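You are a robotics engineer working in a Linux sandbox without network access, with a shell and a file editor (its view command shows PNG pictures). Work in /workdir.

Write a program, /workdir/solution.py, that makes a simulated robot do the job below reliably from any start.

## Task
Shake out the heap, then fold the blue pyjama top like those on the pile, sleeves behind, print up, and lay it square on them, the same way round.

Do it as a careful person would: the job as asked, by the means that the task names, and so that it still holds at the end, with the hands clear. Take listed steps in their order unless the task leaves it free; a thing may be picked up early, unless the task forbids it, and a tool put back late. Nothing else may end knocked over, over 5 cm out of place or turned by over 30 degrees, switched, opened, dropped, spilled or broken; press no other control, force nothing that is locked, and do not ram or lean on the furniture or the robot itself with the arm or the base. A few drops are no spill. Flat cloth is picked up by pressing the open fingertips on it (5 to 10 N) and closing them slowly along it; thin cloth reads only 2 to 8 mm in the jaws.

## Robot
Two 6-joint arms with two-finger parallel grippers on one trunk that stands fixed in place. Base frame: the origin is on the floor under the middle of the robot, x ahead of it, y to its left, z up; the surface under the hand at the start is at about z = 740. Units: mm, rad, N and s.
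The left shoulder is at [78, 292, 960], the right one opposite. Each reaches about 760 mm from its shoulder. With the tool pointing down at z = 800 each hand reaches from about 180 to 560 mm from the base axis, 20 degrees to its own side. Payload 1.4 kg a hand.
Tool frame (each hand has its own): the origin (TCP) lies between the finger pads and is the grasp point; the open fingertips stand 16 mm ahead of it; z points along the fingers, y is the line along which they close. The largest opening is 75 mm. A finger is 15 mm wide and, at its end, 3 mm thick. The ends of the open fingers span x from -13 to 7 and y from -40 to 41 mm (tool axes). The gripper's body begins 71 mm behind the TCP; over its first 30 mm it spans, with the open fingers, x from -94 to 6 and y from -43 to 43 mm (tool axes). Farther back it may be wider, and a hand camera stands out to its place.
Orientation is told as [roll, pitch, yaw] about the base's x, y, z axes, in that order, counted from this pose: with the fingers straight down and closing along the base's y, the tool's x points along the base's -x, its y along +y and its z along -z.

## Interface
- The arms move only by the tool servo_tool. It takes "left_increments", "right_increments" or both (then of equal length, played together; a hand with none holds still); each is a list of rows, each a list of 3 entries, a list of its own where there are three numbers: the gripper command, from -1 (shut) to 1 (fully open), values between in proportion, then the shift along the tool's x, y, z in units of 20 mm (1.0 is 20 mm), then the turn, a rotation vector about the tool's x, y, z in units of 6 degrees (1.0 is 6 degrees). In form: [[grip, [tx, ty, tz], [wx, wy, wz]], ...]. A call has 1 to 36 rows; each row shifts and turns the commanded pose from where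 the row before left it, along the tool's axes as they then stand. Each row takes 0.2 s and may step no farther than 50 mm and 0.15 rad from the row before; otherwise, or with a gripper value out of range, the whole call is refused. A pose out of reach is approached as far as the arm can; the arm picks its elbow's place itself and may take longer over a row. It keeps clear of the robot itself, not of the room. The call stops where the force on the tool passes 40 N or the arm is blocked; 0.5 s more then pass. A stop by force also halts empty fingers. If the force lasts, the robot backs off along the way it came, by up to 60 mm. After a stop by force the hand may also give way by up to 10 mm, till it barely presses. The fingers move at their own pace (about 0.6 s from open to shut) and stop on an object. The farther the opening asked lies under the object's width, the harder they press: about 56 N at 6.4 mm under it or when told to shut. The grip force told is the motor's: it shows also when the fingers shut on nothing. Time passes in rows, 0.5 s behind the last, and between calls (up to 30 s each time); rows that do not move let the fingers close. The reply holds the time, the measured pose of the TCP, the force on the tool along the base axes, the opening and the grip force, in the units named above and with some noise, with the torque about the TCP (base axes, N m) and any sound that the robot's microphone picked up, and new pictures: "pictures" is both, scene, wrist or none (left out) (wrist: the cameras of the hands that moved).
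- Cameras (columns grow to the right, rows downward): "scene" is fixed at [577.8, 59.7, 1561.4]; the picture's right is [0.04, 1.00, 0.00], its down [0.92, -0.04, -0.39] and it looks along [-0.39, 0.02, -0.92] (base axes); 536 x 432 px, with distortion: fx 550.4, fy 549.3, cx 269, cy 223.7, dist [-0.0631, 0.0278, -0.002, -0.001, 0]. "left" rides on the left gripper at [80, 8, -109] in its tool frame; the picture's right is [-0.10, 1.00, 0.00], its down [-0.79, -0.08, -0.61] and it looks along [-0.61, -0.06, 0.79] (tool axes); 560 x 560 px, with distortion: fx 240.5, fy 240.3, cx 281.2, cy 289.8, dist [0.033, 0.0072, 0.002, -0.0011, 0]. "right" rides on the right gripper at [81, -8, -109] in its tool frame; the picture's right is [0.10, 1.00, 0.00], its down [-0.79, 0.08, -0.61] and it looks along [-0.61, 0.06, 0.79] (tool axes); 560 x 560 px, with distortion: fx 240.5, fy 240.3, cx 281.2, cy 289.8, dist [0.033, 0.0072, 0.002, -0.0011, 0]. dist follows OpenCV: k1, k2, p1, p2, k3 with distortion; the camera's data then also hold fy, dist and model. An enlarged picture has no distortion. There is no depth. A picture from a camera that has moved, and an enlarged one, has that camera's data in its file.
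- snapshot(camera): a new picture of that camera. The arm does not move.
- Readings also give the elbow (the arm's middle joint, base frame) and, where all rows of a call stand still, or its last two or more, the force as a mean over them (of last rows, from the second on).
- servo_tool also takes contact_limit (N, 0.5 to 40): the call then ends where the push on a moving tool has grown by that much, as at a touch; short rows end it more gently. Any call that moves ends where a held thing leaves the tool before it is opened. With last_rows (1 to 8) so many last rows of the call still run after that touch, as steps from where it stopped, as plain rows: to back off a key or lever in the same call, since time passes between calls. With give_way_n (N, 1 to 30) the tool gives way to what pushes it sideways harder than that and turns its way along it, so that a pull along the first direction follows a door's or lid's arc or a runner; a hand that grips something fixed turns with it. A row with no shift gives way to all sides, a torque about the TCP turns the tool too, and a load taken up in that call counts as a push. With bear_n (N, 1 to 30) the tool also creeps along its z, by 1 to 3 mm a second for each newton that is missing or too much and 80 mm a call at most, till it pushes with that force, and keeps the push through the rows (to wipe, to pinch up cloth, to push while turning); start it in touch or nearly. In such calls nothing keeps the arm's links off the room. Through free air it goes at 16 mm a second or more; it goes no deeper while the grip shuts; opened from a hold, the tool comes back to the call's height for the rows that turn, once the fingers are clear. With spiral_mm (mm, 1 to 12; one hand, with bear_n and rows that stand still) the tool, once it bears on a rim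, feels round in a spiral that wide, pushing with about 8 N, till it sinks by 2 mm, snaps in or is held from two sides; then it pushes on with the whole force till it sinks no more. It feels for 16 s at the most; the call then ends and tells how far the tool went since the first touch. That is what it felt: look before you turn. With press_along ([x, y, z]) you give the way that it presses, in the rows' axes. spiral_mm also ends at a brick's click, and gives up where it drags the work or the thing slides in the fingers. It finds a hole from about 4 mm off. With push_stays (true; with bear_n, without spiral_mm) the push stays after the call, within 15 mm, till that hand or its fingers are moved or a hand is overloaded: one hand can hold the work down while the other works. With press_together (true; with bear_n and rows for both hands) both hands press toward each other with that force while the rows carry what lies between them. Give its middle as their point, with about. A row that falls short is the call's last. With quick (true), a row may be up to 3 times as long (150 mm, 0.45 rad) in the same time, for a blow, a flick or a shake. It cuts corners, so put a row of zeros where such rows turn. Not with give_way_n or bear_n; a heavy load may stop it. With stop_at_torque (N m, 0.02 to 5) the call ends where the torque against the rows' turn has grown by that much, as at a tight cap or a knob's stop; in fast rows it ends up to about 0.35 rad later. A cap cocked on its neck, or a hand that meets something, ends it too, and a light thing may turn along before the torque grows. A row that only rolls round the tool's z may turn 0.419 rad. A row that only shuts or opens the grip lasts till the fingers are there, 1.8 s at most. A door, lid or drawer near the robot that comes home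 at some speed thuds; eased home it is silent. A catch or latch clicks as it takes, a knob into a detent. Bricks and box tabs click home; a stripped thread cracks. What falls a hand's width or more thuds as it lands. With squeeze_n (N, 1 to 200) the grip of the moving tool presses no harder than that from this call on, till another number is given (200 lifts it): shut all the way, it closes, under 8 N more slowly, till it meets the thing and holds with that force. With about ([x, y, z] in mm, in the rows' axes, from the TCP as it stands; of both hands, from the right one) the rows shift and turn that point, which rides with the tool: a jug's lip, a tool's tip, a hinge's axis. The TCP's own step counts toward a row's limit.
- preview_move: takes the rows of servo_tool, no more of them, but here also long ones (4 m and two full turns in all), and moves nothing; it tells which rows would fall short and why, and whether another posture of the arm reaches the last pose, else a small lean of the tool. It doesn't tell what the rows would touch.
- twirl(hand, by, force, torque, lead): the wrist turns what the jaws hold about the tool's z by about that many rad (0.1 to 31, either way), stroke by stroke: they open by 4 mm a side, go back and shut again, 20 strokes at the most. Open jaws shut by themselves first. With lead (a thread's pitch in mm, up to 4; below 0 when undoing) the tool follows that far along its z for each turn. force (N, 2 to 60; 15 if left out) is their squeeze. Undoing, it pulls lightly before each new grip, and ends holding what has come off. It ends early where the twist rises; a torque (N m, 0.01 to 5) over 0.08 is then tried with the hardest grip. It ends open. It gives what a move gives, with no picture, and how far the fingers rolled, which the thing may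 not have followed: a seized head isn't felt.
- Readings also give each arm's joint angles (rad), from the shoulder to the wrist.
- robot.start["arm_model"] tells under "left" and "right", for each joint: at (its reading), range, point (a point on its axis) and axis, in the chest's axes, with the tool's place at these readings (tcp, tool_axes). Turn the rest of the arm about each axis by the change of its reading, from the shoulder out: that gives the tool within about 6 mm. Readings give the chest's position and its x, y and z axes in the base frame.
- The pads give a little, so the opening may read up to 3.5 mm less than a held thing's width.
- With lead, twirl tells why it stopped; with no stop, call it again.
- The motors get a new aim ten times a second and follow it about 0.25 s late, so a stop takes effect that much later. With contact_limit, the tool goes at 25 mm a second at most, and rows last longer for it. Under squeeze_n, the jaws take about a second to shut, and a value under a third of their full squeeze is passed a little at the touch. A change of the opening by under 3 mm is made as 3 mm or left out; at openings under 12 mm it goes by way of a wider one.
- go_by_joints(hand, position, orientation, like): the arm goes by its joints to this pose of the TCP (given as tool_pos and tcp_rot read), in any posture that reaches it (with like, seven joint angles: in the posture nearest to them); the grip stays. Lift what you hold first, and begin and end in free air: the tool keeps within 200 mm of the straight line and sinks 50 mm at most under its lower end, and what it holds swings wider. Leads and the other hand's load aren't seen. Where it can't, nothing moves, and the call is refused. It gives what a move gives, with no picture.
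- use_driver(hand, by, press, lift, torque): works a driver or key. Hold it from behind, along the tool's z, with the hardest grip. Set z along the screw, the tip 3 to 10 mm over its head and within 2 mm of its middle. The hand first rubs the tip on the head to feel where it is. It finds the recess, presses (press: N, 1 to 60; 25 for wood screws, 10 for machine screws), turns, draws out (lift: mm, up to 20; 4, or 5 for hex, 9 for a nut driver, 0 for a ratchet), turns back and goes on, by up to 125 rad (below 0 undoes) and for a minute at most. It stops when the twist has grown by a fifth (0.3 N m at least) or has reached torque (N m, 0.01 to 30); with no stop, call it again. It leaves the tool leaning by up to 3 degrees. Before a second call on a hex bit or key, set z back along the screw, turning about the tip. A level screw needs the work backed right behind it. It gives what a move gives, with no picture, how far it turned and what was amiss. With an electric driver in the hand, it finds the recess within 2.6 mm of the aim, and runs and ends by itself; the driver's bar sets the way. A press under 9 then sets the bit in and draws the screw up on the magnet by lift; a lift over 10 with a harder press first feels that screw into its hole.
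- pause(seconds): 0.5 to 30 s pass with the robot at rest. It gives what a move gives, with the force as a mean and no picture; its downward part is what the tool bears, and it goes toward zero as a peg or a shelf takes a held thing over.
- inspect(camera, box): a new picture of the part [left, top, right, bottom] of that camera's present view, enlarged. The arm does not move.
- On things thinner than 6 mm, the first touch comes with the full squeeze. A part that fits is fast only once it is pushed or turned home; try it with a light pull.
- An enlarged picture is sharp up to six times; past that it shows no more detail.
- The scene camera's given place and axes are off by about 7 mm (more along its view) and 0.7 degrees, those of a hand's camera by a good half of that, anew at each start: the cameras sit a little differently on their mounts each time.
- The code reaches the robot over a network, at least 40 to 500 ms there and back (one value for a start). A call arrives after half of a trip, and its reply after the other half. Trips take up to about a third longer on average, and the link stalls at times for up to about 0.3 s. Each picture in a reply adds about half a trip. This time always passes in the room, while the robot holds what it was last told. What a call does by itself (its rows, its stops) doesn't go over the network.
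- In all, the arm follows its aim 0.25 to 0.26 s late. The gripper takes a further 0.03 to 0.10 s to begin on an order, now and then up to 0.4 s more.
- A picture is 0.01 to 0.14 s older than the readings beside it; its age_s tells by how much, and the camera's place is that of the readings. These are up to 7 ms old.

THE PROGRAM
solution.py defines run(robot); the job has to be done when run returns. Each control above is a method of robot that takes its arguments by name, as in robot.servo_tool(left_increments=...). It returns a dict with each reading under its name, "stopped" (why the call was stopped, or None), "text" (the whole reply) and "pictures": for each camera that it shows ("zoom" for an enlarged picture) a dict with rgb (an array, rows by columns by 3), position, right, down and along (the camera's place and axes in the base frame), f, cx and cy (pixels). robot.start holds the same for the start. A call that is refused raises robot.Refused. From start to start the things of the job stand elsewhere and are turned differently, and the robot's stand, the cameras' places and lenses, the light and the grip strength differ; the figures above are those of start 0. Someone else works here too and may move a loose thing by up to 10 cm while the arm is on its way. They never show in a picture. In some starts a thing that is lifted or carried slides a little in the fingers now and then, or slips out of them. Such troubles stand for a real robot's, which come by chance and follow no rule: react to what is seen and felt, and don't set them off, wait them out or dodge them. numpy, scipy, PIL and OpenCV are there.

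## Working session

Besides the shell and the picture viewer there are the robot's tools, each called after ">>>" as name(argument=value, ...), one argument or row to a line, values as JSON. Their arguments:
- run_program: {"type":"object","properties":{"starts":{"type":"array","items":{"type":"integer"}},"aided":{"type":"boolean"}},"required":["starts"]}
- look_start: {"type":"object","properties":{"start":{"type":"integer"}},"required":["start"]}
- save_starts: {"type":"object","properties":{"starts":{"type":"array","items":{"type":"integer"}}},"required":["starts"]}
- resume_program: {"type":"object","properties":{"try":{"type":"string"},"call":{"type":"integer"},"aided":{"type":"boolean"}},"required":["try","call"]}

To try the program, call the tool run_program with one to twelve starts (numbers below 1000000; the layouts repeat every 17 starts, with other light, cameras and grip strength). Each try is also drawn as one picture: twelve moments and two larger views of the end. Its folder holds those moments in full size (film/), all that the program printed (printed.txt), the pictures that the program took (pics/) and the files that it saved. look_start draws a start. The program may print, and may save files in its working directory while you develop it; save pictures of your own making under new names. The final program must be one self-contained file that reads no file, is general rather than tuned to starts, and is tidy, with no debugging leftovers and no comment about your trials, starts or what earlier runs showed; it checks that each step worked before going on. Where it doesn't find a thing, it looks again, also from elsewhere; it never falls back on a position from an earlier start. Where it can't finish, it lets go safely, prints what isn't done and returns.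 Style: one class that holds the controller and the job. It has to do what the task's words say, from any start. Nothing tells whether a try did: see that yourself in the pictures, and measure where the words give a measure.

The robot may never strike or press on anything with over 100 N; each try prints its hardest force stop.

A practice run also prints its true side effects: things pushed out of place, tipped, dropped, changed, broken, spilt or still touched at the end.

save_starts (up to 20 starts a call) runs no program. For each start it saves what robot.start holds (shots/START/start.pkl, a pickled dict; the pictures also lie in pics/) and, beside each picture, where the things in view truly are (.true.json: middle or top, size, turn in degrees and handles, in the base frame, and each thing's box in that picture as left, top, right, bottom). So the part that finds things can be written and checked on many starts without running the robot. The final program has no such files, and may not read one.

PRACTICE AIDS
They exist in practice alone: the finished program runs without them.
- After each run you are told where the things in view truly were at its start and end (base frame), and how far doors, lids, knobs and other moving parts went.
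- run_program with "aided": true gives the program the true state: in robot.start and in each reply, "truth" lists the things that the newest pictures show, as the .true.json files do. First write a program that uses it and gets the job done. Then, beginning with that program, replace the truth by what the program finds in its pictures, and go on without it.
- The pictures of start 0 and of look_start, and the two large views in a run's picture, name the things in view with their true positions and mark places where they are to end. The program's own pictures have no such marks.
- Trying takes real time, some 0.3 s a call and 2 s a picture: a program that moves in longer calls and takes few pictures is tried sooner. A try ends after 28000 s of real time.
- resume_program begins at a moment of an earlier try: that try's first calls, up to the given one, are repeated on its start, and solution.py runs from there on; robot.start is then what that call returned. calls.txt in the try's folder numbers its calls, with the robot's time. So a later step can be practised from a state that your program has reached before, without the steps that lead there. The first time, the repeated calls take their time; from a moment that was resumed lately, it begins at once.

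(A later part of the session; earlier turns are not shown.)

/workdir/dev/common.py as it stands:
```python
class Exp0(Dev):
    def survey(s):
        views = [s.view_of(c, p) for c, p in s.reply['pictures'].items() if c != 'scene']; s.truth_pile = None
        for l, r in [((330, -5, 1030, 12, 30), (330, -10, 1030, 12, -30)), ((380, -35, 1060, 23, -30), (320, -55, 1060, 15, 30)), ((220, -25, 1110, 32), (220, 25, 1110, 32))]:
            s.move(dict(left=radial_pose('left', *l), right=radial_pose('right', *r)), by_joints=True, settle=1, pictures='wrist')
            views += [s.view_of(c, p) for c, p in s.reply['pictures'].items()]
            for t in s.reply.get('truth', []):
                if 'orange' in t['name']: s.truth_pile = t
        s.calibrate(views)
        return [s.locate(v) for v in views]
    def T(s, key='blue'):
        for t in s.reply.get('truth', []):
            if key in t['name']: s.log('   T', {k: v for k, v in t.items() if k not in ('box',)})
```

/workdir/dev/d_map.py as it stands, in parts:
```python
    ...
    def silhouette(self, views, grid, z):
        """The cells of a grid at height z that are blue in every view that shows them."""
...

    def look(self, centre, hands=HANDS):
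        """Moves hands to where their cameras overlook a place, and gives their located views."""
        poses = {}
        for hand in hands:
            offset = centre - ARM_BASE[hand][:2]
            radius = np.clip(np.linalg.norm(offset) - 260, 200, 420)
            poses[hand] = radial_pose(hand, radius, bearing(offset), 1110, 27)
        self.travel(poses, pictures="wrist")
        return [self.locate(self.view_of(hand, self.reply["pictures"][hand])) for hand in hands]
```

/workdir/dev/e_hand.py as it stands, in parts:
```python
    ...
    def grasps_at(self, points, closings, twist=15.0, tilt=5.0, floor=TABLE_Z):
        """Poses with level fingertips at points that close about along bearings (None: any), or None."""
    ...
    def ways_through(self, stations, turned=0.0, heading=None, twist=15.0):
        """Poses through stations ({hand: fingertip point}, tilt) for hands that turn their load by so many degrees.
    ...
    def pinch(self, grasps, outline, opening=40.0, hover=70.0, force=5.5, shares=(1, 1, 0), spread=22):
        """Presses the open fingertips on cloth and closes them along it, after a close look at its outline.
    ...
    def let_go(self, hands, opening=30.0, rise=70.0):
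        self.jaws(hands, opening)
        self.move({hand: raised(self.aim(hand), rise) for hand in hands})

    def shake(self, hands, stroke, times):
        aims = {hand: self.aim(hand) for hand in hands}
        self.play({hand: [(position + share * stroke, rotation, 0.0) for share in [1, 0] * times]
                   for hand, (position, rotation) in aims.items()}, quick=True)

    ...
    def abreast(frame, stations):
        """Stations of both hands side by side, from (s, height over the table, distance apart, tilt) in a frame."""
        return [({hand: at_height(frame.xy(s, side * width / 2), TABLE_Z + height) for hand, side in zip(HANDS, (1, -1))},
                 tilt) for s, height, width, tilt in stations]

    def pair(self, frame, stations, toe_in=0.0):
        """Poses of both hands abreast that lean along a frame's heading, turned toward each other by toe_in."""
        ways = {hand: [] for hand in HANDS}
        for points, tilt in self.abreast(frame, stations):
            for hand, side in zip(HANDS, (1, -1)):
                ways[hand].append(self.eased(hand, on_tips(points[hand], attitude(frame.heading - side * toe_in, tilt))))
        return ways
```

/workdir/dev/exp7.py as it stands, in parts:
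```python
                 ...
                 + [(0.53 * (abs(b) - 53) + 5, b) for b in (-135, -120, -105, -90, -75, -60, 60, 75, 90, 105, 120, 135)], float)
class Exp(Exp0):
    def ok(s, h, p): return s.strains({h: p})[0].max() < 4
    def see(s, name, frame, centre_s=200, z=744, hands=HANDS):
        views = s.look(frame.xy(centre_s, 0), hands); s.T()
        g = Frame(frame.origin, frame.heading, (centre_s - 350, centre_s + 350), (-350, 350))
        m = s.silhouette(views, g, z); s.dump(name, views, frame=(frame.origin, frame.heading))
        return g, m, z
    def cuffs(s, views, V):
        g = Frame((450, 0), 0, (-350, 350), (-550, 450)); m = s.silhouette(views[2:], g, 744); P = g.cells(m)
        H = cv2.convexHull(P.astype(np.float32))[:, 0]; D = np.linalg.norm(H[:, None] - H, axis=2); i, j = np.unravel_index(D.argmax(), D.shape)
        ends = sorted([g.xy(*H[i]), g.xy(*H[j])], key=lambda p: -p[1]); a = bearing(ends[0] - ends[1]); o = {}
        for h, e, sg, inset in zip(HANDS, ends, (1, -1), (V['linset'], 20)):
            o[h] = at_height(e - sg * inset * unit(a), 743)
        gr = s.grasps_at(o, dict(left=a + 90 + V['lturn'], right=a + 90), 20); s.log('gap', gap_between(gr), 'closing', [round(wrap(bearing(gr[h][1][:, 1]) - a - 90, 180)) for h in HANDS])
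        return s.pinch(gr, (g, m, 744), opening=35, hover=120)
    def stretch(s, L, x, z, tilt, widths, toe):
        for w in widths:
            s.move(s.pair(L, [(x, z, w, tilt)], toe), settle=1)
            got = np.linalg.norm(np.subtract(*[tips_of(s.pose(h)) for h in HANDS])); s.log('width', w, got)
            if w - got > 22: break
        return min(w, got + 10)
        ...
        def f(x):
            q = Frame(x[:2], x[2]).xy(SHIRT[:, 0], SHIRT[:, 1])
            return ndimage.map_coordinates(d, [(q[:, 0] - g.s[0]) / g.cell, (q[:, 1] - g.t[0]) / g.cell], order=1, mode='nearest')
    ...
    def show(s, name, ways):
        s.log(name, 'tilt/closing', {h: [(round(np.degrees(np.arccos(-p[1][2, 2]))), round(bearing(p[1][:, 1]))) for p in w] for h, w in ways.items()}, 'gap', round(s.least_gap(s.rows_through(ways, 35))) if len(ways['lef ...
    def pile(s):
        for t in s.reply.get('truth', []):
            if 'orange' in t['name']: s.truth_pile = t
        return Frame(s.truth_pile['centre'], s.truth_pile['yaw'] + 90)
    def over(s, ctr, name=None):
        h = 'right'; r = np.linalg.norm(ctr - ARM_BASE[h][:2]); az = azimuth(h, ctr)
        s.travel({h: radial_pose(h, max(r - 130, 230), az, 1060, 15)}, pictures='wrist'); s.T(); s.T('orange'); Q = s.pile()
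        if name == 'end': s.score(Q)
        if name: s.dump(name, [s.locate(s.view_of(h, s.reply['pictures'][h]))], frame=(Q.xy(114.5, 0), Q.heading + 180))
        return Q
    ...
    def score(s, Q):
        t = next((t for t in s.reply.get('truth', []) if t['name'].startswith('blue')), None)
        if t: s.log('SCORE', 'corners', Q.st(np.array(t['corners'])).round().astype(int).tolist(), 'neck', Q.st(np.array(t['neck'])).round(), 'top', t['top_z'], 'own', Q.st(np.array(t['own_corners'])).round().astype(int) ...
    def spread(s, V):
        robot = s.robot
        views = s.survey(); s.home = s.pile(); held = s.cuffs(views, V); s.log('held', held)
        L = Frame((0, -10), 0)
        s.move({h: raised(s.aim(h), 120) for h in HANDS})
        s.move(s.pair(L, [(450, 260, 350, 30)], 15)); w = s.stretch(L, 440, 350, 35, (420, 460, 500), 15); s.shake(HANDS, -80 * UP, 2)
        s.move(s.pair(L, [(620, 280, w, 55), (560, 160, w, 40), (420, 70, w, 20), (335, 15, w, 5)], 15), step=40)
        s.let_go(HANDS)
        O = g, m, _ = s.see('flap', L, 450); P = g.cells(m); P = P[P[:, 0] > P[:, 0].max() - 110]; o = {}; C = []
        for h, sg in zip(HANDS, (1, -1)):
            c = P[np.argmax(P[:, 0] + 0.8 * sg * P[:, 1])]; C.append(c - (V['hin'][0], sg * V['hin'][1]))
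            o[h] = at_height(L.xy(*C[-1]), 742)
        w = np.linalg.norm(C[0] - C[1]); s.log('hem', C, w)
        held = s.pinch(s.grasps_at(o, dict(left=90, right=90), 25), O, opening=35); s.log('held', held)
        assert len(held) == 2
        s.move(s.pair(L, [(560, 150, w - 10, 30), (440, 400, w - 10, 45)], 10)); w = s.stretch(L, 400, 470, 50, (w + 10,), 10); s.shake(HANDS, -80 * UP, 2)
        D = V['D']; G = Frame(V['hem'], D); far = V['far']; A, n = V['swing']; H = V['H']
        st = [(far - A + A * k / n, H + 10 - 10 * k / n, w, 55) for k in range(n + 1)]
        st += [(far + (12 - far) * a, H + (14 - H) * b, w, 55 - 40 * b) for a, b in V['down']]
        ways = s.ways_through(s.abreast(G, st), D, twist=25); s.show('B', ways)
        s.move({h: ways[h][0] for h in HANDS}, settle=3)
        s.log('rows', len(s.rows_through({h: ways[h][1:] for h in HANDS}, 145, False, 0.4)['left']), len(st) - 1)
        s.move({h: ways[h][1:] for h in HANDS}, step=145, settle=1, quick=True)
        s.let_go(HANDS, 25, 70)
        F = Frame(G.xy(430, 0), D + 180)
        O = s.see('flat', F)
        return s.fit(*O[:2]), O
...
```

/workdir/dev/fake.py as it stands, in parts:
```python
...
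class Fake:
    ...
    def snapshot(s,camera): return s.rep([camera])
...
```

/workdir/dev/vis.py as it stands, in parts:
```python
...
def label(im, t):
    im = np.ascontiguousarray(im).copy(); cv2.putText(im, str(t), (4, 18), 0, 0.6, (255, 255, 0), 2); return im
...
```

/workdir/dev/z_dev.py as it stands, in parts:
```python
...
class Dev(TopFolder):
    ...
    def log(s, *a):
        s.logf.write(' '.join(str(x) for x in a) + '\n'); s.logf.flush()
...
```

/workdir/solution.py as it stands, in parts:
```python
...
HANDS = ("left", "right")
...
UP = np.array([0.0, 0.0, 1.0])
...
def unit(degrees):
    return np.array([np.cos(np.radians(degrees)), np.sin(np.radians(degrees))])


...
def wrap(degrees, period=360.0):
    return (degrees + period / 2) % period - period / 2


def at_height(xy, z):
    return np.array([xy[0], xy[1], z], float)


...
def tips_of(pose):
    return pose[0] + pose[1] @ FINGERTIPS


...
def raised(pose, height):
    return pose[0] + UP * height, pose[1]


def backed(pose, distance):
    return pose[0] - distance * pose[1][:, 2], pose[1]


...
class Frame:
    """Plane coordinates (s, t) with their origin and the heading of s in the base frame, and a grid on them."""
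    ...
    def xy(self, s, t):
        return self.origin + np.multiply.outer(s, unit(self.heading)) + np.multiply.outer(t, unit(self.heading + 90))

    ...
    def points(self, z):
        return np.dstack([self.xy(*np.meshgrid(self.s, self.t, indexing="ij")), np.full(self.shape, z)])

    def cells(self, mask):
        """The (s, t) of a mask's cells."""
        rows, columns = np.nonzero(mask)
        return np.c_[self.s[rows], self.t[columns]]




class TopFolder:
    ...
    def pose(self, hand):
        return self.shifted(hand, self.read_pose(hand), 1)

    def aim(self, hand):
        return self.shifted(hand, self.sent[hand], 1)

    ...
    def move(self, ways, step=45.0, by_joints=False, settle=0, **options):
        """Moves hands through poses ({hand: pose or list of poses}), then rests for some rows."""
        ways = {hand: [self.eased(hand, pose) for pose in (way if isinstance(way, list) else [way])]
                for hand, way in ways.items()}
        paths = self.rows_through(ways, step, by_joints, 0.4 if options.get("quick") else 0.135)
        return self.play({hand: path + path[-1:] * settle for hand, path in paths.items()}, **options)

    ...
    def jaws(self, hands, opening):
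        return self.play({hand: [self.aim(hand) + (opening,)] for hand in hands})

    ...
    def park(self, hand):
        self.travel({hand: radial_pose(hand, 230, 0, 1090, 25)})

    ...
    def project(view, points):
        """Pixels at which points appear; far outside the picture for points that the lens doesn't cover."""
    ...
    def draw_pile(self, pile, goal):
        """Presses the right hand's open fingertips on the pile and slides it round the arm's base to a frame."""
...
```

View /workdir/tmp/a.png

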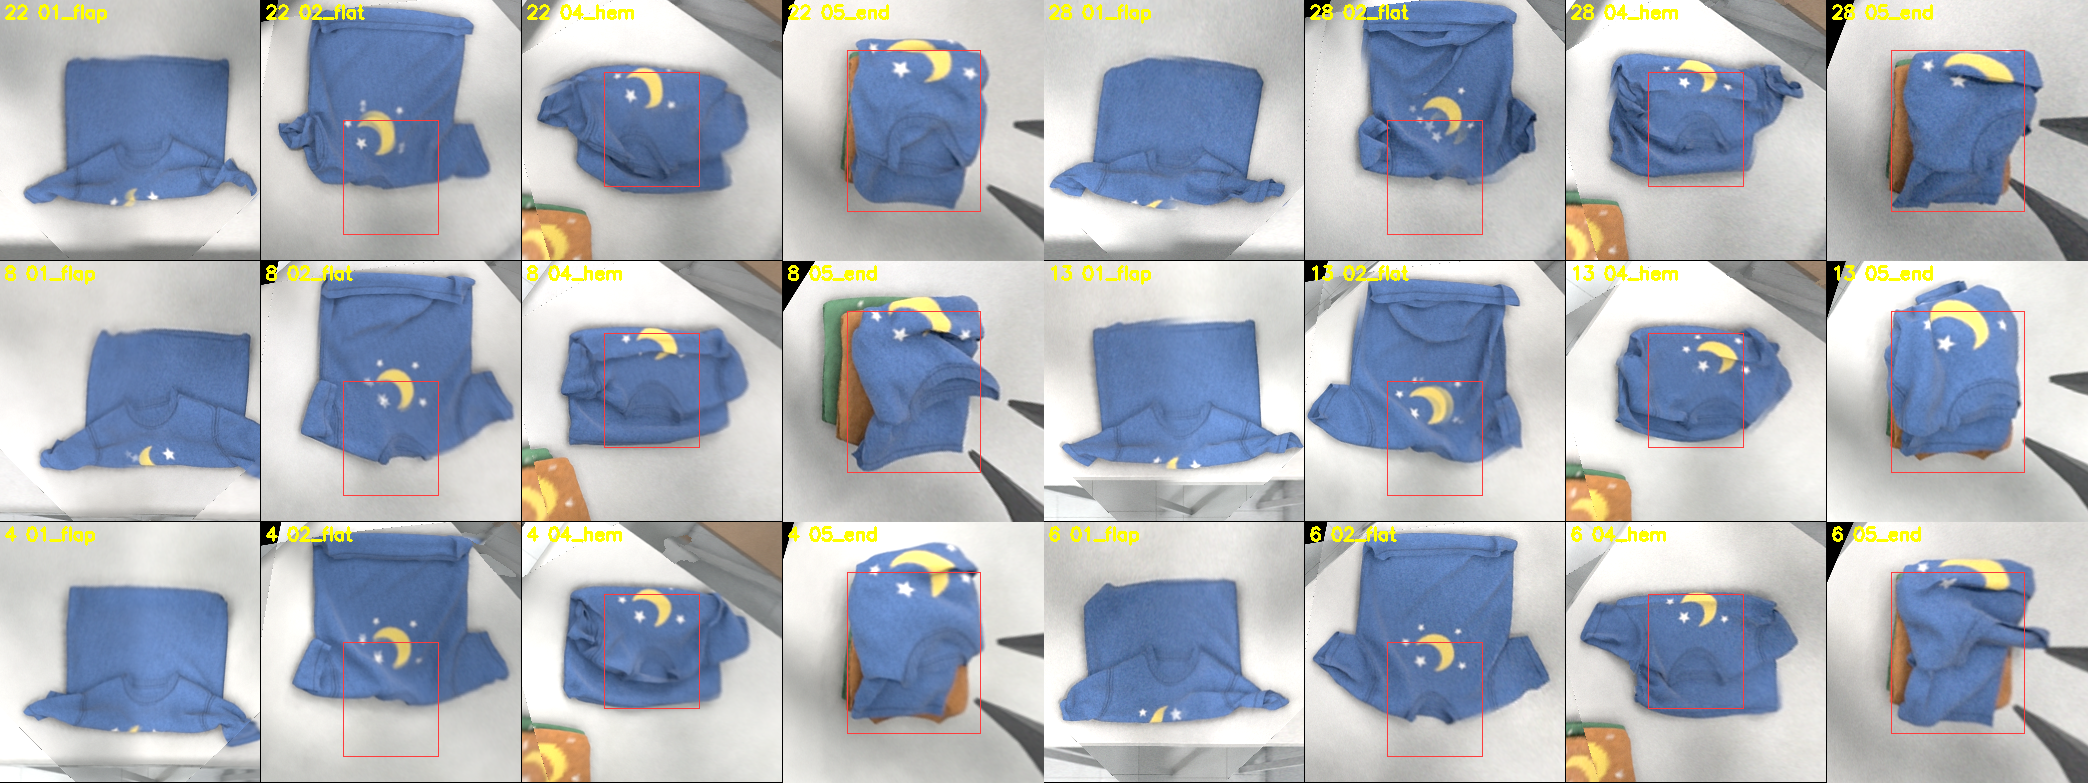

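View /workdir/runs/021_start22/film.png

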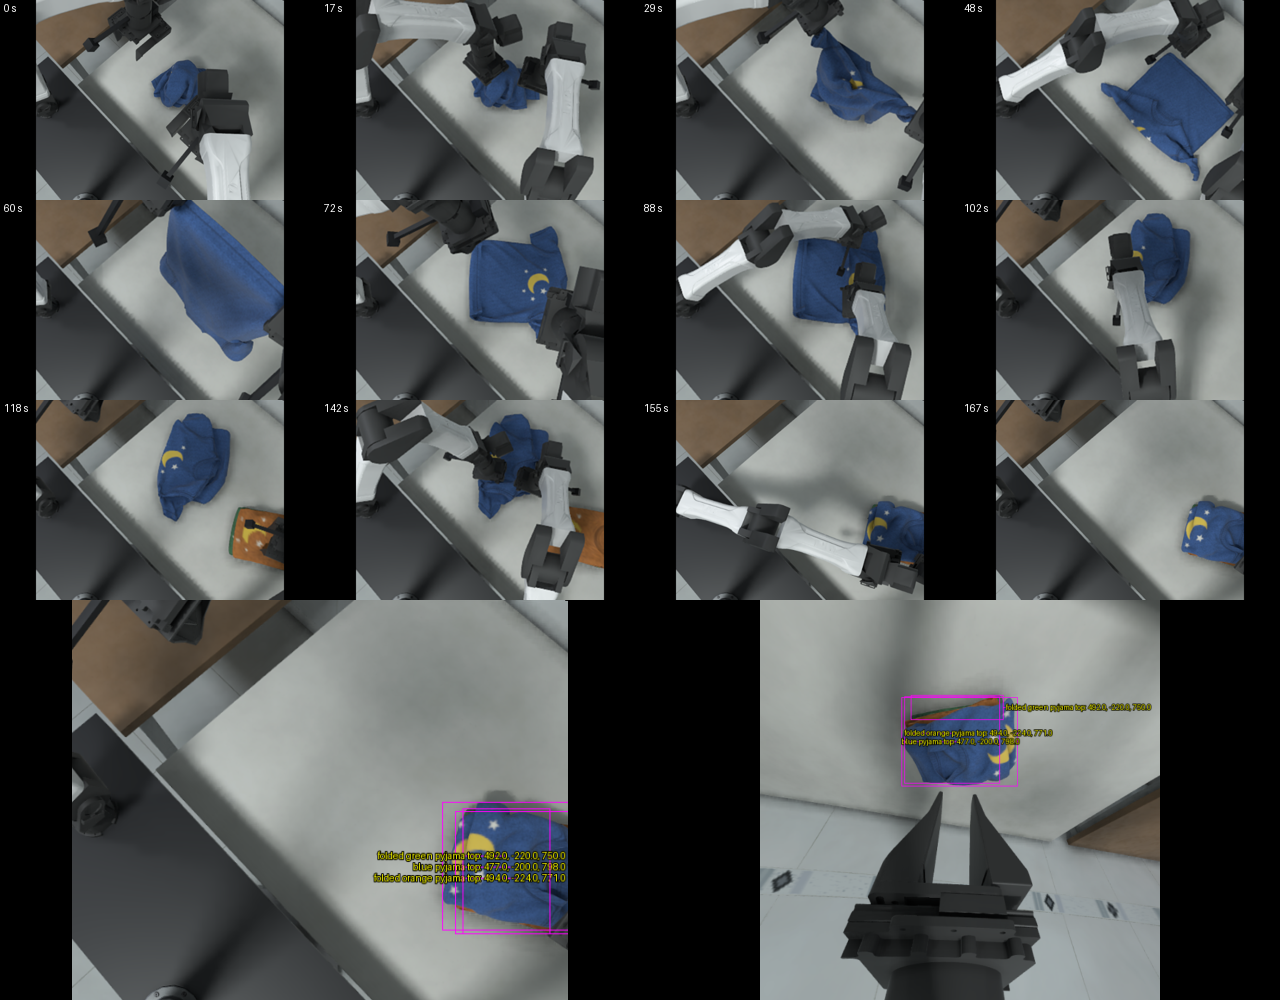

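```bash
cd /workdir; export OMP_NUM_THREADS=1
python3 - <<'E'
import re
p='dev/e_hand.py'; t=open(p).read()
t=t.replace('''        self.move({hand: raised(self.aim(hand), rise) for hand in hands})
''','''        self.move(self.ways_through([({hand: tips_of(self.aim(hand)) + UP * rise for hand in hands}, 10)], twist=40))
''')
open(p,'w').write(t)
p='dev/d_map.py'; t=open(p).read()
t=t.replace('''    def look(self''','''    def print_centre(self, views, outline):
        """The middle of the yellow moon on the top's outline (grid, mask, z) and its area, or None."""
        grid, mask, z = outline
        found = []
        for view in views:
            red, green, blue = cv2.remap(view["rgb"], *self.project(view, grid.points(z)), cv2.INTER_LINEAR).transpose(2, 0, 1)
            labels, count = ndimage.label(mask & (red > 1.6 * blue) & (green > 0.7 * red) & (red > 0.5))
            if count:
                found.append(grid.cells(labels == 1 + np.argmax(np.bincount(labels.ravel())[1:])))
        most = max(map(len, found), default=0)
        if most * grid.cell ** 2 < 300:
            return None
        return grid.xy(*np.mean([cells.mean(axis=0) for cells in found if len(cells) > 0.8 * most], axis=0)), most * grid.cell ** 2

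    def look(self''')
open(p,'w').write(t)
src=open('dev/exp7.py').read()
head=src[src.index('class Exp(Exp0)'):src.index('    def spread(s, V)')]
head=head.replace("m = s.silhouette(views, g, z); s.dump","s.views = views; m = s.silhouette(views, g, z); s.dump")
head=re.sub(r"    def fit\(s, g, m\):.*?(?=    def show)","",head,flags=re.S)
open('dev/common2.py','w').write(head.replace('class Exp(Exp0)','class Exp1(Exp0)'))
E
cat > dev/mk.sh <<'E'
#!/bin/bash
cd /workdir; cat dev/[a-y]_*.py dev/z_dev.py dev/common.py dev/common2.py dev/$1.py > solution.py; python3 -c "import ast;ast.parse(open('solution.py').read())"
E
cat > dev/exp8.py <<'E'
class Exp(Exp1):
    def spread(s, V):
        views = s.survey(); s.home = s.pile(); held = s.cuffs(views, V); s.log('held', held)
        L = Frame((0, -10), 0)
        s.move({h: raised(s.aim(h), 120) for h in HANDS})
        s.move(s.pair(L, [(450, 260, 350, 30)], 15)); w = s.stretch(L, 440, 350, 35, (420, 460, 500), 15); s.shake(HANDS, -80 * UP, 2)
        s.move(s.pair(L, [(620, 280, w, 55), (560, 160, w, 40), (420, 70, w, 20), (335, 15, w, 5)], 15), step=40)
        s.let_go(HANDS)
        O = g, m, _ = s.see('flap', L, 450); P = g.cells(m); P = P[P[:, 0] > P[:, 0].max() - 110]; o = {}; C = []
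        for h, sg in zip(HANDS, (1, -1)):
            c = P[np.argmax(P[:, 0] + 0.8 * sg * P[:, 1])]; C.append(c - (V['hin'][0], sg * V['hin'][1]))
            o[h] = at_height(L.xy(*C[-1]), 742)
        w = np.linalg.norm(C[0] - C[1]); s.log('hem', C, w)
        held = s.pinch(s.grasps_at(o, dict(left=90, right=90), 25), O, opening=35); s.log('held', held)
        assert len(held) == 2
        s.move(s.pair(L, [(560, 150, w - 10, 30), (460, 400, w - 10, 45)], 10)); w = s.stretch(L, 460, 480, 55, (w + 10,), 10); s.shake(HANDS, -80 * UP, 2)
        st = [(x, z, w, t) for x, z, t in V['B']]
        ways = s.ways_through(s.abreast(L, st), heading=0, twist=25); s.show('B', ways)
        s.move({h: ways[h][0] for h in HANDS}, step=35, settle=V['rest'], pictures='scene')
        s.move({h: ways[h][1:] for h in HANDS}, step=V['bstep'], settle=1)
        s.let_go(HANDS, 25, 70)
        O = g, m, _ = s.see('flat', Frame(L.xy(V['B'][0][0], 0), 180))
        moon, area = s.print_centre(s.views, O); a0 = g.st(moon)[0]; P = g.cells(m)
        ss = np.arange(a0 + 70, a0 + 171, 10); mid = [np.mean([f(P[abs(P[:, 0] - a) < 4, 1]) for f in (np.min, np.max)]) for a in ss]; k = np.polyfit(ss - a0, mid, 1)
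        F = Frame(g.xy(a0, k[1]), g.heading + np.degrees(np.arctan(k[0]))); F = Frame(F.xy(-167, 0), F.heading); P = F.st(g.xy(*P.T))
        s.log('moon', F.st(moon), area, 'heading', round(F.heading), 'top', P[:, 0].min().round(), 'end', P[:, 0].max().round(), 'neck', s.neck(F))
        return F, O
    def neck(s, F):
        t = next((t for t in s.reply.get('truth', []) if t['name'].startswith('blue')), None)
        return t and (F.st(np.array(t['neck'])).round(), F.st(np.array(t['own_corners'])).round().astype(int).tolist())
    def reversal(s, V, S, w, base, turned):
        hr = V['hr']; end = -95 + V['lopen'] / 2 - V['pull']
        ways = s.ways_through(s.abreast(S, [(-90, 345 + base, w, 30)]), turned, twist=25); s.move(ways, settle=2); s.log('width', w, np.linalg.norm(np.subtract(*[tips_of(s.pose(h)) for h in HANDS])))
        s.robot.snapshot(camera='scene'); rev = 88
        st = [(-70, 305, w, 30), (5, 250, w, 35), (rev + V['over'], hr, w, 45), (rev - V['flat'], hr - 2, w, 45), (rev - hr * 0.55 - V['flat'] / 2, hr * 0.5, w, 35), (end + 12, 34, w, V['etilt']), (end, V['ez'], w, V['etilt'])]
        ways = s.ways_through(s.abreast(S, [(a, b + base, c, d) for a, b, c, d in st]), heading=S.heading, twist=25); s.show('rev', ways)
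        s.move(ways, step=V['rstep'], settle=1, pictures='scene')
        s.release(V, S.heading)
    def release(s, V, heading):
        s.jaws(HANDS, V['ropen']); away = {h: at_height(unit(heading + sg * 90), 0) for h, sg in zip(HANDS, (1, -1))}
        s.move({h: backed(s.aim(h), 30) for h in HANDS}, step=20)
        s.move(s.ways_through([({h: tips_of(s.aim(h)) + away[h] * 30 + UP * 70 for h in HANDS}, 10)], twist=40), step=30)
    def line(s, V, F, O, a):
        T = V['T']; s.log('line', a)
        gr = s.grasps_at({h: at_height(F.xy(a[h], T), 743) for h in HANDS}, {h: F.heading + 90 for h in HANDS}, 15); s.show('line', {h: [gr[h]] for h in HANDS})
        held = s.pinch(gr, O, opening=V['lopen'], force=V['force'], spread=36); s.log('held', held)
        assert len(held) == 2
        w = a['left'] - a['right']; N0 = Frame(F.xy((a['left'] + a['right']) / 2, T), F.heading - 90)
        s.move(s.ways_through(s.abreast(N0, [(5, 60, w, 10), (30, 200, w + 5, 20), (40, 340, w + 5, 30)]), twist=25), step=40)
        return w + V['taut'], N0
    def fetch(s, goal):
        s.park('left'); s.press_depth = 26; s.log('drawn', s.draw_pile(s.home, goal)); Q = s.over(goal.origin, 'pile'); s.T('green')
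        return Q
    def planK(s, V, F, O):
        g, m, _ = O; P = F.st(g.xy(*g.cells(m).T)); a = V['L']; W = P[abs(P[:, 0] - 260) < 10, 1]
        C = dict(left=(a, W.min() + V['mside']), right=(a, W.max() - V['mside'])); w = C['right'][1] - C['left'][1]; s.log('mid', C)
        gr = s.grasps_at({h: at_height(F.xy(*C[h]), 742) for h in HANDS}, {h: F.heading + V['mclose'] for h in HANDS}, 25); s.show('mid', {h: [gr[h]] for h in HANDS})
        held = s.pinch(gr, O, opening=V['mopen'], force=V['force']); s.log('held', held)
        assert len(held) == 2
        G = Frame(F.xy(a, (W.max() + W.min()) / 2), F.heading + 180); w += V['mtaut']
        s.move(s.ways_through(s.abreast(G, [(0, 100, w, 15), (0, 200, w, 25), (0, 290, w, 30)]), twist=25), step=40); s.shake(HANDS, -40 * UP, 1)
        s.log('width', w, np.linalg.norm(np.subtract(*[tips_of(s.pose(h)) for h in HANDS])))
        E = V['E']; Hf = Frame(Frame(V['linemid'], E).xy(-105, 92), E)
        ways = s.ways_through(s.abreast(Hf, [(a, b, w, c) for a, b, c in V['C']]), wrap(E - G.heading), twist=25); s.show('C', ways)
        s.move({h: ways[h][0] for h in HANDS}, step=35, settle=3, pictures='scene')
        s.move({h: ways[h][1:] for h in HANDS}, step=30, settle=1); s.let_go(HANDS, 25, 70)
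        F = Frame(Hf.xy(228, 0), E + 180); Q = s.fetch(Frame(V['pile'], V['PE']))
        g, m, _ = O = s.see('hem', F, 120, 748); P = g.cells(m); ts = np.arange(-90, 91, 10); k = np.polyfit(ts, [P[abs(P[:, 1] - t) < 5, 0].max() for t in ts], 1)
        F = Frame(F.xy(k[1] - 228, 0), F.heading - np.degrees(np.arctan(k[0]))); moon, area = s.print_centre(s.views, (g, m, 752))
        F = Frame(F.xy(0, F.st(moon)[1] + V['moon']), F.heading); P = F.st(g.xy(*P.T)); W = P[abs(P[:, 0] - 205) < 8, 1]
        s.log('moon', F.st(moon), area, 'neck', s.neck(F), 'fold ends', W.min().round(), W.max().round())
        line = P[abs(P[:, 1] - V['T']) < 6, 0]; s.log('packet', P.min(0), P.max(0))
        a = dict(right=max(line.min(), 26) + V['sin'], left=line.max() - V['hemin']); w, N0 = s.line(V, F, O, a)
        S = Frame(Q.xy(228 - (a['left'] + a['right']) / 2 - 114 + V['fwd'], 0), Q.heading + 90); s.reversal(V, S, w, 42, wrap(S.heading - N0.heading))
        return Q
def run(robot):
    s = Exp(robot); V = VAR[s.N]; s.log(s.N, V)
    try:
        F, O = s.spread(V); Q = s.planK(V, F, O)
        s.park('left'); s.over(Q.origin, 'end')
    except Exception as e:
        import traceback; s.log('EXC', repr(e)[:200], [(f.name, f.lineno) for f in traceback.extract_tb(e.__traceback__)])
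B1 = [(715, 455, 70), (690, 415, 65), (600, 320, 55), (500, 215, 45), (400, 110, 30), (305, 14, 12)]
B2 = [(715, 455, 70), (680, 420, 65), (570, 340, 55), (450, 230, 45), (320, 95, 20), (310, 60, 15), (345, 22, 12)]
B3 = [(660, 455, 65), (635, 420, 60), (540, 330, 55), (430, 225, 45), (320, 115, 20), (320, 80, 15), (380, 25, 12)]
C1 = [(255, 255, 45), (240, 205, 45), (130, 120, 35), (40, 45, 25), (10, 12, 20)]
C2 = [(290, 250, 45), (260, 205, 45), (150, 140, 35), (50, 55, 25), (10, 12, 20)]
K = dict(linset=10, lturn=-40, hin=(8, 20), B=B1, rest=4, bstep=35, L=222, mside=20, mclose=90, mopen=36, mtaut=10, C=C1, E=-55, PE=-60, linemid=(450, 80), pile=(480, -210), moon=10,
         T=94, sin=18, hemin=18, lopen=44, force=7, hr=192, pull=6, taut=6, over=15, flat=15, etilt=30, ez=16, rstep=25, ropen=25, fwd=8)
VAR = {3: dict(K), 5: dict(K, B=B2), 11: dict(K, B=B3), 14: dict(K, C=C2, mclose=0), 15: dict(K, B=B2, C=C2, hr=182), 20: dict(K, B=B3, C=C2, mtaut=25),
       22: dict(K, bstep=48, mtaut=25, lopen=36), 28: dict(K, B=B2, bstep=48, mclose=0, hr=202), 8: dict(K, B=B3, bstep=25, mside=12, over=30), 13: dict(K, bstep=25, mopen=26, sin=10, taut=14),
       4: dict(K, B=B2, rest=8, mclose=0, mtaut=25, etilt=45), 6: dict(K, B=B2, C=C2, mside=30, L=230, etilt=15)}
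E
sed -i 's/T=G\[.TopFolder.\]; /T=G["TopFolder"]; T.print_centre=lambda s,v,O:(O[0].xy(167,-10),1800); /' dev/fake.py
dev/mk.sh exp8; for n in 3 5 11 15 4; do python3 dev/fake.py $n; grep -E "EXC|tilt/|drawn" tmp/dry_start$n/log.txt; done
```

```text
3 ok t 120
B tilt/closing {'left': [(88, 86), (77, 87), (57, 86), (46, 84), (34, 82), (14, 84)], 'right': [(87, 94), (76, 93), (57, 94), (46, 96), (34, 98), (35, 106)]} gap 49
mid tilt/closing {'left': [(7, 89)], 'right': [(7, 91)]} gap 142
C tilt/closing {'left': [(65, 65), (58, 60), (34, 42), (24, 35), (18, 33)], 'right': [(34, 73), (34, 64), (30, 41), (22, 38), (18, 38)]} gap 121
drawn True
line tilt/closing {'left': [(11, 37)], 'right': [(26, -160)]} gap 45
rev tilt/closing {'left': [(49, 37), (43, 40), (41, 42), (43, 46), (33, 40), (31, 38), (34, 36)], 'right': [(27, -159), (27, -160), (29, -160), (36, -162), (35, -164), (28, -167), (25, -166)]} gap 42
5 ok t 123
B tilt/closing {'left': [(88, 86), (75, 87), (57, 86), (46, 84), (55, 55), (32, 71), (13, 80)], 'right': [(87, 94), (75, 93), (57, 94), (46, 96), (55, 127), (35, 104), (14, 99)]} gap 123
mid tilt/closing {'left': [(7, 89)], 'right': [(7, 91)]} gap 142
C tilt/closing {'left': [(65, 65), (58, 60), (34, 42), (24, 35), (18, 33)], 'right': [(34, 73), (34, 64), (30, 41), (22, 38), (18, 38)]} gap 121
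drawn True
line tilt/closing {'left': [(11, 37)], 'right': [(26, -160)]} gap 45
rev tilt/closing {'left': [(49, 37), (43, 40), (41, 42), (43, 46), (33, 40), (31, 38), (34, 36)], 'right': [(27, -159), (27, -160), (29, -160), (36, -162), (35, -164), (28, -167), (25, -166)]} gap 42
11 ok t 122
B tilt/closing {'left': [(78, 87), (68, 87), (56, 86), (46, 84), (62, 40), (47, 59), (15, 79)], 'right': [(76, 93), (67, 93), (56, 94), (46, 96), (61, 141), (47, 121), (15, 101)]} gap 126
mid tilt/closing {'left': [(7, 89)], 'right': [(7, 91)]} gap 134
C tilt/closing {'left': [(65, 65), (58, 58), (34, 41), (24, 34), (18, 32)], 'right': [(33, 73), (34, 62), (30, 41), (22, 38), (18, 38)]} gap 120
drawn True
line tilt/closing {'left': [(11, 37)], 'right': [(26, -160)]} gap 45
rev tilt/closing {'left': [(49, 37), (43, 40), (41, 42), (43, 46), (33, 40), (31, 38), (34, 36)], 'right': [(27, -159), (27, -160), (29, -160), (36, -162), (35, -164), (28, -167), (25, -166)]} gap 42
15 ok t 122
B tilt/closing {'left': [(88, 86), (75, 87), (57, 86), (46, 84), (55, 55), (32, 71), (13, 80)], 'right': [(87, 94), (75, 93), (57, 94), (46, 96), (55, 127), (35, 104), (14, 99)]} gap 123
mid tilt/closing {'left': [(7, 89)], 'right': [(7, 91)]} gap 142
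C tilt/closing {'left': [(71, 54), (60, 50), (35, 39), (24, 34), (18, 33)], 'right': [(37, 52), (38, 49), (31, 40), (22, 38), (18, 38)]} gap 121
drawn True
line tilt/closing {'left': [(11, 37)], 'right': [(26, -160)]} gap 45
rev tilt/closing {'left': [(49, 37), (43, 40), (40, 43), (39, 44), (30, 42), (24, 39), (24, 39)], 'right': [(27, -159), (27, -160), (29, -160), (30, -161), (35, -161), (33, -167), (32, -170)]} gap 44
4 ok t 123
B tilt/closing {'left': [(88, 86), (75, 87), (57, 86), (46, 84), (55, 55), (32, 71), (13, 80)], 'right': [(87, 94), (75, 93), (57, 94), (46, 96), (55, 127), (35, 104), (14, 99)]} gap 123
mid tilt/closing {'left': [(7, 4)], 'right': [(7, 176)]} gap 95
C tilt/closing {'left': [(54, -29), (46, -50), (40, -42), (31, -34), (22, -30)], 'right': [(34, 149), (44, 127), (38, 124), (28, 122), (21, 119)]} gap 45
drawn True
line tilt/closing {'left': [(11, 37)], 'right': [(26, -160)]} gap 45
rev tilt/closing {'left': [(49, 37), (43, 40), (41, 42), (43, 46), (33, 40), (39, 40), (38, 40)], 'right': [(27, -159), (27, -160), (29, -160), (36, -162), (35, -164), (39, -172), (38, -173)]} gap 42
```

```bash
cd /workdir; export OMP_NUM_THREADS=1
sed -i 's/^B2 = .*/B2 = [(720, 455, 70), (685, 420, 65), (580, 335, 55), (465, 225, 45), (375, 125, 25), (345, 60, 15), (365, 20, 12)]/; s/^B3 = .*/B3 = [(680, 455, 65), (655, 420, 60), (560, 330, 55), (450, 225, 45), (370, 135, 25), (355, 85, 15), (410, 25, 12)]/; s/(305, 14, 12)\]/(312, 14, 10)]/' dev/exp8.py
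dev/mk.sh exp8; for n in 3 5 11; do python3 dev/fake.py $n; grep -E "EXC|B tilt/" tmp/dry_start$n/log.txt; done
```

```text
3 ok t 119
B tilt/closing {'left': [(88, 86), (77, 87), (57, 86), (46, 84), (34, 82), (13, 80)], 'right': [(87, 94), (76, 93), (57, 94), (46, 96), (34, 98), (13, 100)]} gap 94
5 ok t 123
B tilt/closing {'left': [(89, 85), (76, 87), (57, 86), (46, 84), (44, 61), (20, 77), (13, 80)], 'right': [(88, 94), (76, 93), (57, 94), (46, 96), (44, 119), (20, 103), (13, 100)]} gap 107
11 ok t 121
B tilt/closing {'left': [(81, 86), (71, 87), (57, 86), (46, 84), (48, 56), (40, 69), (15, 79)], 'right': [(80, 93), (70, 93), (57, 94), (46, 96), (48, 124), (40, 111), (15, 100)]} gap 128
```

>>> run_program(
  starts=[3,5,11,14,15,20,22,28,8,13,4,6],
  aided=true,
)

```text
start 3: the program ran to its end; ended at 166 s after 61 calls; force stops 0; side effects: pyjama pile was pushed out of place; picture: runs/022_start3/film.png
truly, at the start (base frame, mm): blue pyjama top middle [360.0, 139.0, 771.0], its own corners (two of the hem, then the upper outer ends) [[291.0, 101.0, 741.0], [354.0, 139.0, 742.0], [447.0, 66.0, 741.0], [280.0, 186.0, 741.0]], the middle of its top edge [447.0, 151.0, 745.0], 21% lying open
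truly, at the end (base frame, mm): blue pyjama top middle [450.0, -184.0, 800.0], its own corners (two of the hem, then the upper outer ends) [[419.0, -192.0, 789.0], [459.0, -158.0, 808.0], [479.0, -265.0, 787.0], [398.0, -240.0, 783.0]], the middle of its top edge [544.0, -276.0, 783.0], 28% lying open; folded orange pyjama top middle [483.0, -215.0, 771.0], turned -149.0 degrees; folded green pyjama top middle [481.0, -211.0, 750.0], turned -152.0 degrees

start 5: the program ran to its end; ended at 174 s after 61 calls; force stops 0; side effects: pyjama pile was pushed out of place; picture: runs/022_start5/film.png
truly, at the start (base frame, mm): blue pyjama top middle [436.0, 78.0, 771.0], its own corners (two of the hem, then the upper outer ends) [[358.0, 70.0, 741.0], [431.0, 80.0, 742.0], [488.0, -23.0, 741.0], [381.0, 153.0, 741.0]], the middle of its top edge [521.0, 55.0, 745.0], 20% lying open
truly, at the end (base frame, mm): blue pyjama top middle [481.0, -203.0, 801.0], its own corners (two of the hem, then the upper outer ends) [[523.0, -262.0, 783.0], [514.0, -276.0, 783.0], [487.0, -187.0, 796.0], [468.0, -212.0, 787.0]], the middle of its top edge [531.0, -292.0, 785.0], 24% lying open; folded orange pyjama top middle [497.0, -225.0, 771.0], turned -148.0 degrees; folded green pyjama top middle [490.0, -220.0, 750.0], turned -150.0 degrees

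start 11: the program ran to its end; ended at 157 s after 61 calls; force stops 0; side effects: pyjama pile was pushed out of place; picture: runs/022_start11/film.png
truly, at the start (base frame, mm): blue pyjama top middle [452.0, 57.0, 771.0], its own corners (two of the hem, then the upper outer ends) [[374.0, 61.0, 741.0], [447.0, 60.0, 742.0], [489.0, -50.0, 741.0], [409.0, 140.0, 741.0]], the middle of its top edge [533.0, 22.0, 745.0], 21% lying open
truly, at the end (base frame, mm): blue pyjama top middle [465.0, -207.0, 800.0], its own corners (two of the hem, then the upper outer ends) [[494.0, -270.0, 785.0], [463.0, -314.0, 784.0], [428.0, -252.0, 809.0], [463.0, -246.0, 783.0]], the middle of its top edge [527.0, -279.0, 784.0], 25% lying open; folded orange pyjama top middle [482.0, -219.0, 771.0], turned -143.0 degrees; folded green pyjama top middle [479.0, -213.0, 750.0], turned -145.0 degrees

start 14: the program ran to its end; ended at 158 s after 61 calls; force stops 0; side effects: pyjama pile was pushed out of place; picture: runs/022_start14/film.png
truly, at the start (base frame, mm): blue pyjama top middle [373.0, 100.0, 771.0], its own corners (two of the hem, then the upper outer ends) [[295.0, 90.0, 741.0], [367.0, 102.0, 742.0], [428.0, 1.0, 741.0], [315.0, 173.0, 741.0]], the middle of its top edge [459.0, 79.0, 745.0], 20% lying open
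truly, at the end (base frame, mm): blue pyjama top middle [472.0, -186.0, 796.0], its own corners (two of the hem, then the upper outer ends) [[504.0, -274.0, 787.0], [437.0, -286.0, 786.0], [486.0, -201.0, 802.0], [429.0, -195.0, 782.0]], the middle of its top edge [530.0, -281.0, 787.0], 28% lying open; folded orange pyjama top middle [474.0, -204.0, 771.0], turned -157.0 degrees; folded green pyjama top middle [466.0, -212.0, 750.0], turned -158.0 degrees

start 15: the program ran to its end; ended at 168 s after 59 calls; force stops 0; side effects: pyjama pile was pushed out of place; picture: runs/022_start15/film.png
truly, at the start (base frame, mm): blue pyjama top middle [399.0, 142.0, 771.0], its own corners (two of the hem, then the upper outer ends) [[324.0, 163.0, 741.0], [395.0, 146.0, 742.0], [411.0, 29.0, 741.0], [375.0, 232.0, 741.0]], the middle of its top edge [470.0, 90.0, 745.0], 20% lying open
truly, at the end (base frame, mm): blue pyjama top middle [473.0, -178.0, 793.0], its own corners (two of the hem, then the upper outer ends) [[481.0, -168.0, 787.0], [467.0, -119.0, 788.0], [547.0, -230.0, 783.0], [442.0, -221.0, 783.0]], the middle of its top edge [581.0, -277.0, 782.0], 34% lying open; folded orange pyjama top middle [489.0, -203.0, 771.0], turned -140.0 degrees; folded green pyjama top middle [487.0, -198.0, 750.0], turned -142.0 degrees

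start 20: the program ran to its end; ended at 66 s after 29 calls; force stops 0; side effects: none; picture: runs/022_start20/film.png
truly, at the start (base frame, mm): blue pyjama top middle [360.0, 139.0, 771.0], its own corners (two of the hem, then the upper outer ends) [[291.0, 101.0, 741.0], [354.0, 139.0, 742.0], [447.0, 66.0, 741.0], [280.0, 186.0, 741.0]], the middle of its top edge [447.0, 151.0, 745.0], 21% lying open
truly, at the end (base frame, mm): blue pyjama top middle [456.0, 1.0, 748.0], its own corners (two of the hem, then the upper outer ends) [[388.0, 105.0, 751.0], [419.0, -145.0, 751.0], [544.0, -203.0, 755.0], [542.0, 138.0, 760.0]], the middle of its top edge [618.0, 15.0, 742.0], 62% lying open

start 22: the program ran to its end; ended at 164 s after 61 calls; force stops 0; side effects: pyjama pile was pushed out of place; picture: runs/022_start22/film.png
truly, at the start (base frame, mm): blue pyjama top middle [436.0, 78.0, 771.0], its own corners (two of the hem, then the upper outer ends) [[358.0, 70.0, 741.0], [431.0, 80.0, 742.0], [488.0, -23.0, 741.0], [381.0, 153.0, 741.0]], the middle of its top edge [521.0, 55.0, 745.0], 20% lying open
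truly, at the end (base frame, mm): blue pyjama top middle [469.0, -204.0, 805.0], its own corners (two of the hem, then the upper outer ends) [[399.0, -194.0, 783.0], [461.0, -141.0, 801.0], [515.0, -233.0, 804.0], [473.0, -259.0, 791.0]], the middle of its top edge [525.0, -315.0, 783.0], 26% lying open; folded orange pyjama top middle [494.0, -227.0, 771.0], turned -148.0 degrees; folded green pyjama top middle [482.0, -223.0, 750.0], turned -149.0 degrees

start 28: the program ran to its end; ended at 150 s after 61 calls; force stops 0; side effects: pyjama pile was pushed out of place; picture: runs/022_start28/film.png
truly, at the start (base frame, mm): blue pyjama top middle [452.0, 57.0, 771.0], its own corners (two of the hem, then the upper outer ends) [[374.0, 61.0, 741.0], [447.0, 60.0, 742.0], [489.0, -50.0, 741.0], [409.0, 140.0, 741.0]], the middle of its top edge [533.0, 22.0, 745.0], 21% lying open
truly, at the end (base frame, mm): blue pyjama top middle [458.0, -194.0, 801.0], its own corners (two of the hem, then the upper outer ends) [[477.0, -259.0, 788.0], [476.0, -290.0, 783.0], [468.0, -191.0, 810.0], [448.0, -221.0, 792.0]], the middle of its top edge [529.0, -279.0, 783.0], 25% lying open; folded orange pyjama top middle [477.0, -214.0, 771.0], turned -141.0 degrees; folded green pyjama top middle [475.0, -208.0, 750.0], turned -144.0 degrees

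start 8: the program ran to its end; ended at 70 s after 29 calls; force stops 0; side effects: none; picture: runs/022_start8/film.png
truly, at the start (base frame, mm): blue pyjama top middle [493.0, 34.0, 771.0], its own corners (two of the hem, then the upper outer ends) [[421.0, 4.0, 741.0], [488.0, 35.0, 742.0], [572.0, -48.0, 741.0], [419.0, 90.0, 741.0]], the middle of its top edge [582.0, 36.0, 745.0], 21% lying open
truly, at the end (base frame, mm): blue pyjama top middle [445.0, -20.0, 749.0], its own corners (two of the hem, then the upper outer ends) [[391.0, 110.0, 753.0], [397.0, -154.0, 747.0], [514.0, -202.0, 757.0], [514.0, 196.0, 750.0]], the middle of its top edge [589.0, -32.0, 751.0], 58% lying open

start 13: the program ran to its end; ended at 154 s after 61 calls; force stops 0; side effects: pyjama pile was pushed out of place; picture: runs/022_start13/film.png
truly, at the start (base frame, mm): blue pyjama top middle [455.0, 94.0, 771.0], its own corners (two of the hem, then the upper outer ends) [[377.0, 92.0, 741.0], [450.0, 96.0, 742.0], [499.0, -11.0, 741.0], [407.0, 173.0, 741.0]], the middle of its top edge [538.0, 63.0, 745.0], 21% lying open
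truly, at the end (base frame, mm): blue pyjama top middle [461.0, -201.0, 799.0], its own corners (two of the hem, then the upper outer ends) [[407.0, -237.0, 785.0], [457.0, -105.0, 786.0], [496.0, -196.0, 809.0], [450.0, -254.0, 782.0]], the middle of its top edge [544.0, -327.0, 783.0], 30% lying open; folded orange pyjama top middle [489.0, -226.0, 771.0], turned -146.0 degrees; folded green pyjama top middle [487.0, -222.0, 750.0], turned -148.0 degrees

start 4: the program ran to its end; ended at 75 s after 33 calls; force stops 0; side effects: pyjama top is still touched; picture: runs/022_start4/film.png
truly, at the start (base frame, mm): blue pyjama top middle [475.0, 56.0, 771.0], its own corners (two of the hem, then the upper outer ends) [[398.0, 42.0, 741.0], [470.0, 58.0, 742.0], [536.0, -40.0, 741.0], [414.0, 126.0, 741.0]], the middle of its top edge [562.0, 40.0, 745.0], 21% lying open
truly, at the end (base frame, mm): blue pyjama top middle [455.0, -14.0, 747.0], its own corners (two of the hem, then the upper outer ends) [[387.0, 131.0, 748.0], [375.0, -129.0, 746.0], [555.0, -142.0, 753.0], [536.0, 183.0, 755.0]], the middle of its top edge [624.0, -44.0, 742.0], 65% lying open; folded green pyjama top middle [421.0, -591.0, 750.0], turned -118.0 degrees

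start 6: the program ran to its end; ended at 154 s after 61 calls; force stops 0; side effects: pyjama pile was pushed out of place; picture: runs/022_start6/film.png
truly, at the start (base frame, mm): blue pyjama top middle [521.0, 175.0, 771.0], its own corners (two of the hem, then the upper outer ends) [[443.0, 182.0, 741.0], [516.0, 178.0, 742.0], [553.0, 66.0, 741.0], [481.0, 259.0, 741.0]], the middle of its top edge [600.0, 136.0, 745.0], 21% lying open
truly, at the end (base frame, mm): blue pyjama top middle [464.0, -185.0, 800.0], its own corners (two of the hem, then the upper outer ends) [[437.0, -218.0, 794.0], [441.0, -77.0, 754.0], [490.0, -336.0, 785.0], [387.0, -160.0, 757.0]], the middle of its top edge [565.0, -284.0, 789.0], 28% lying open; folded orange pyjama top middle [491.0, -223.0, 771.0], turned -139.0 degrees; folded green pyjama top middle [483.0, -225.0, 750.0], turned -140.0 degrees
```

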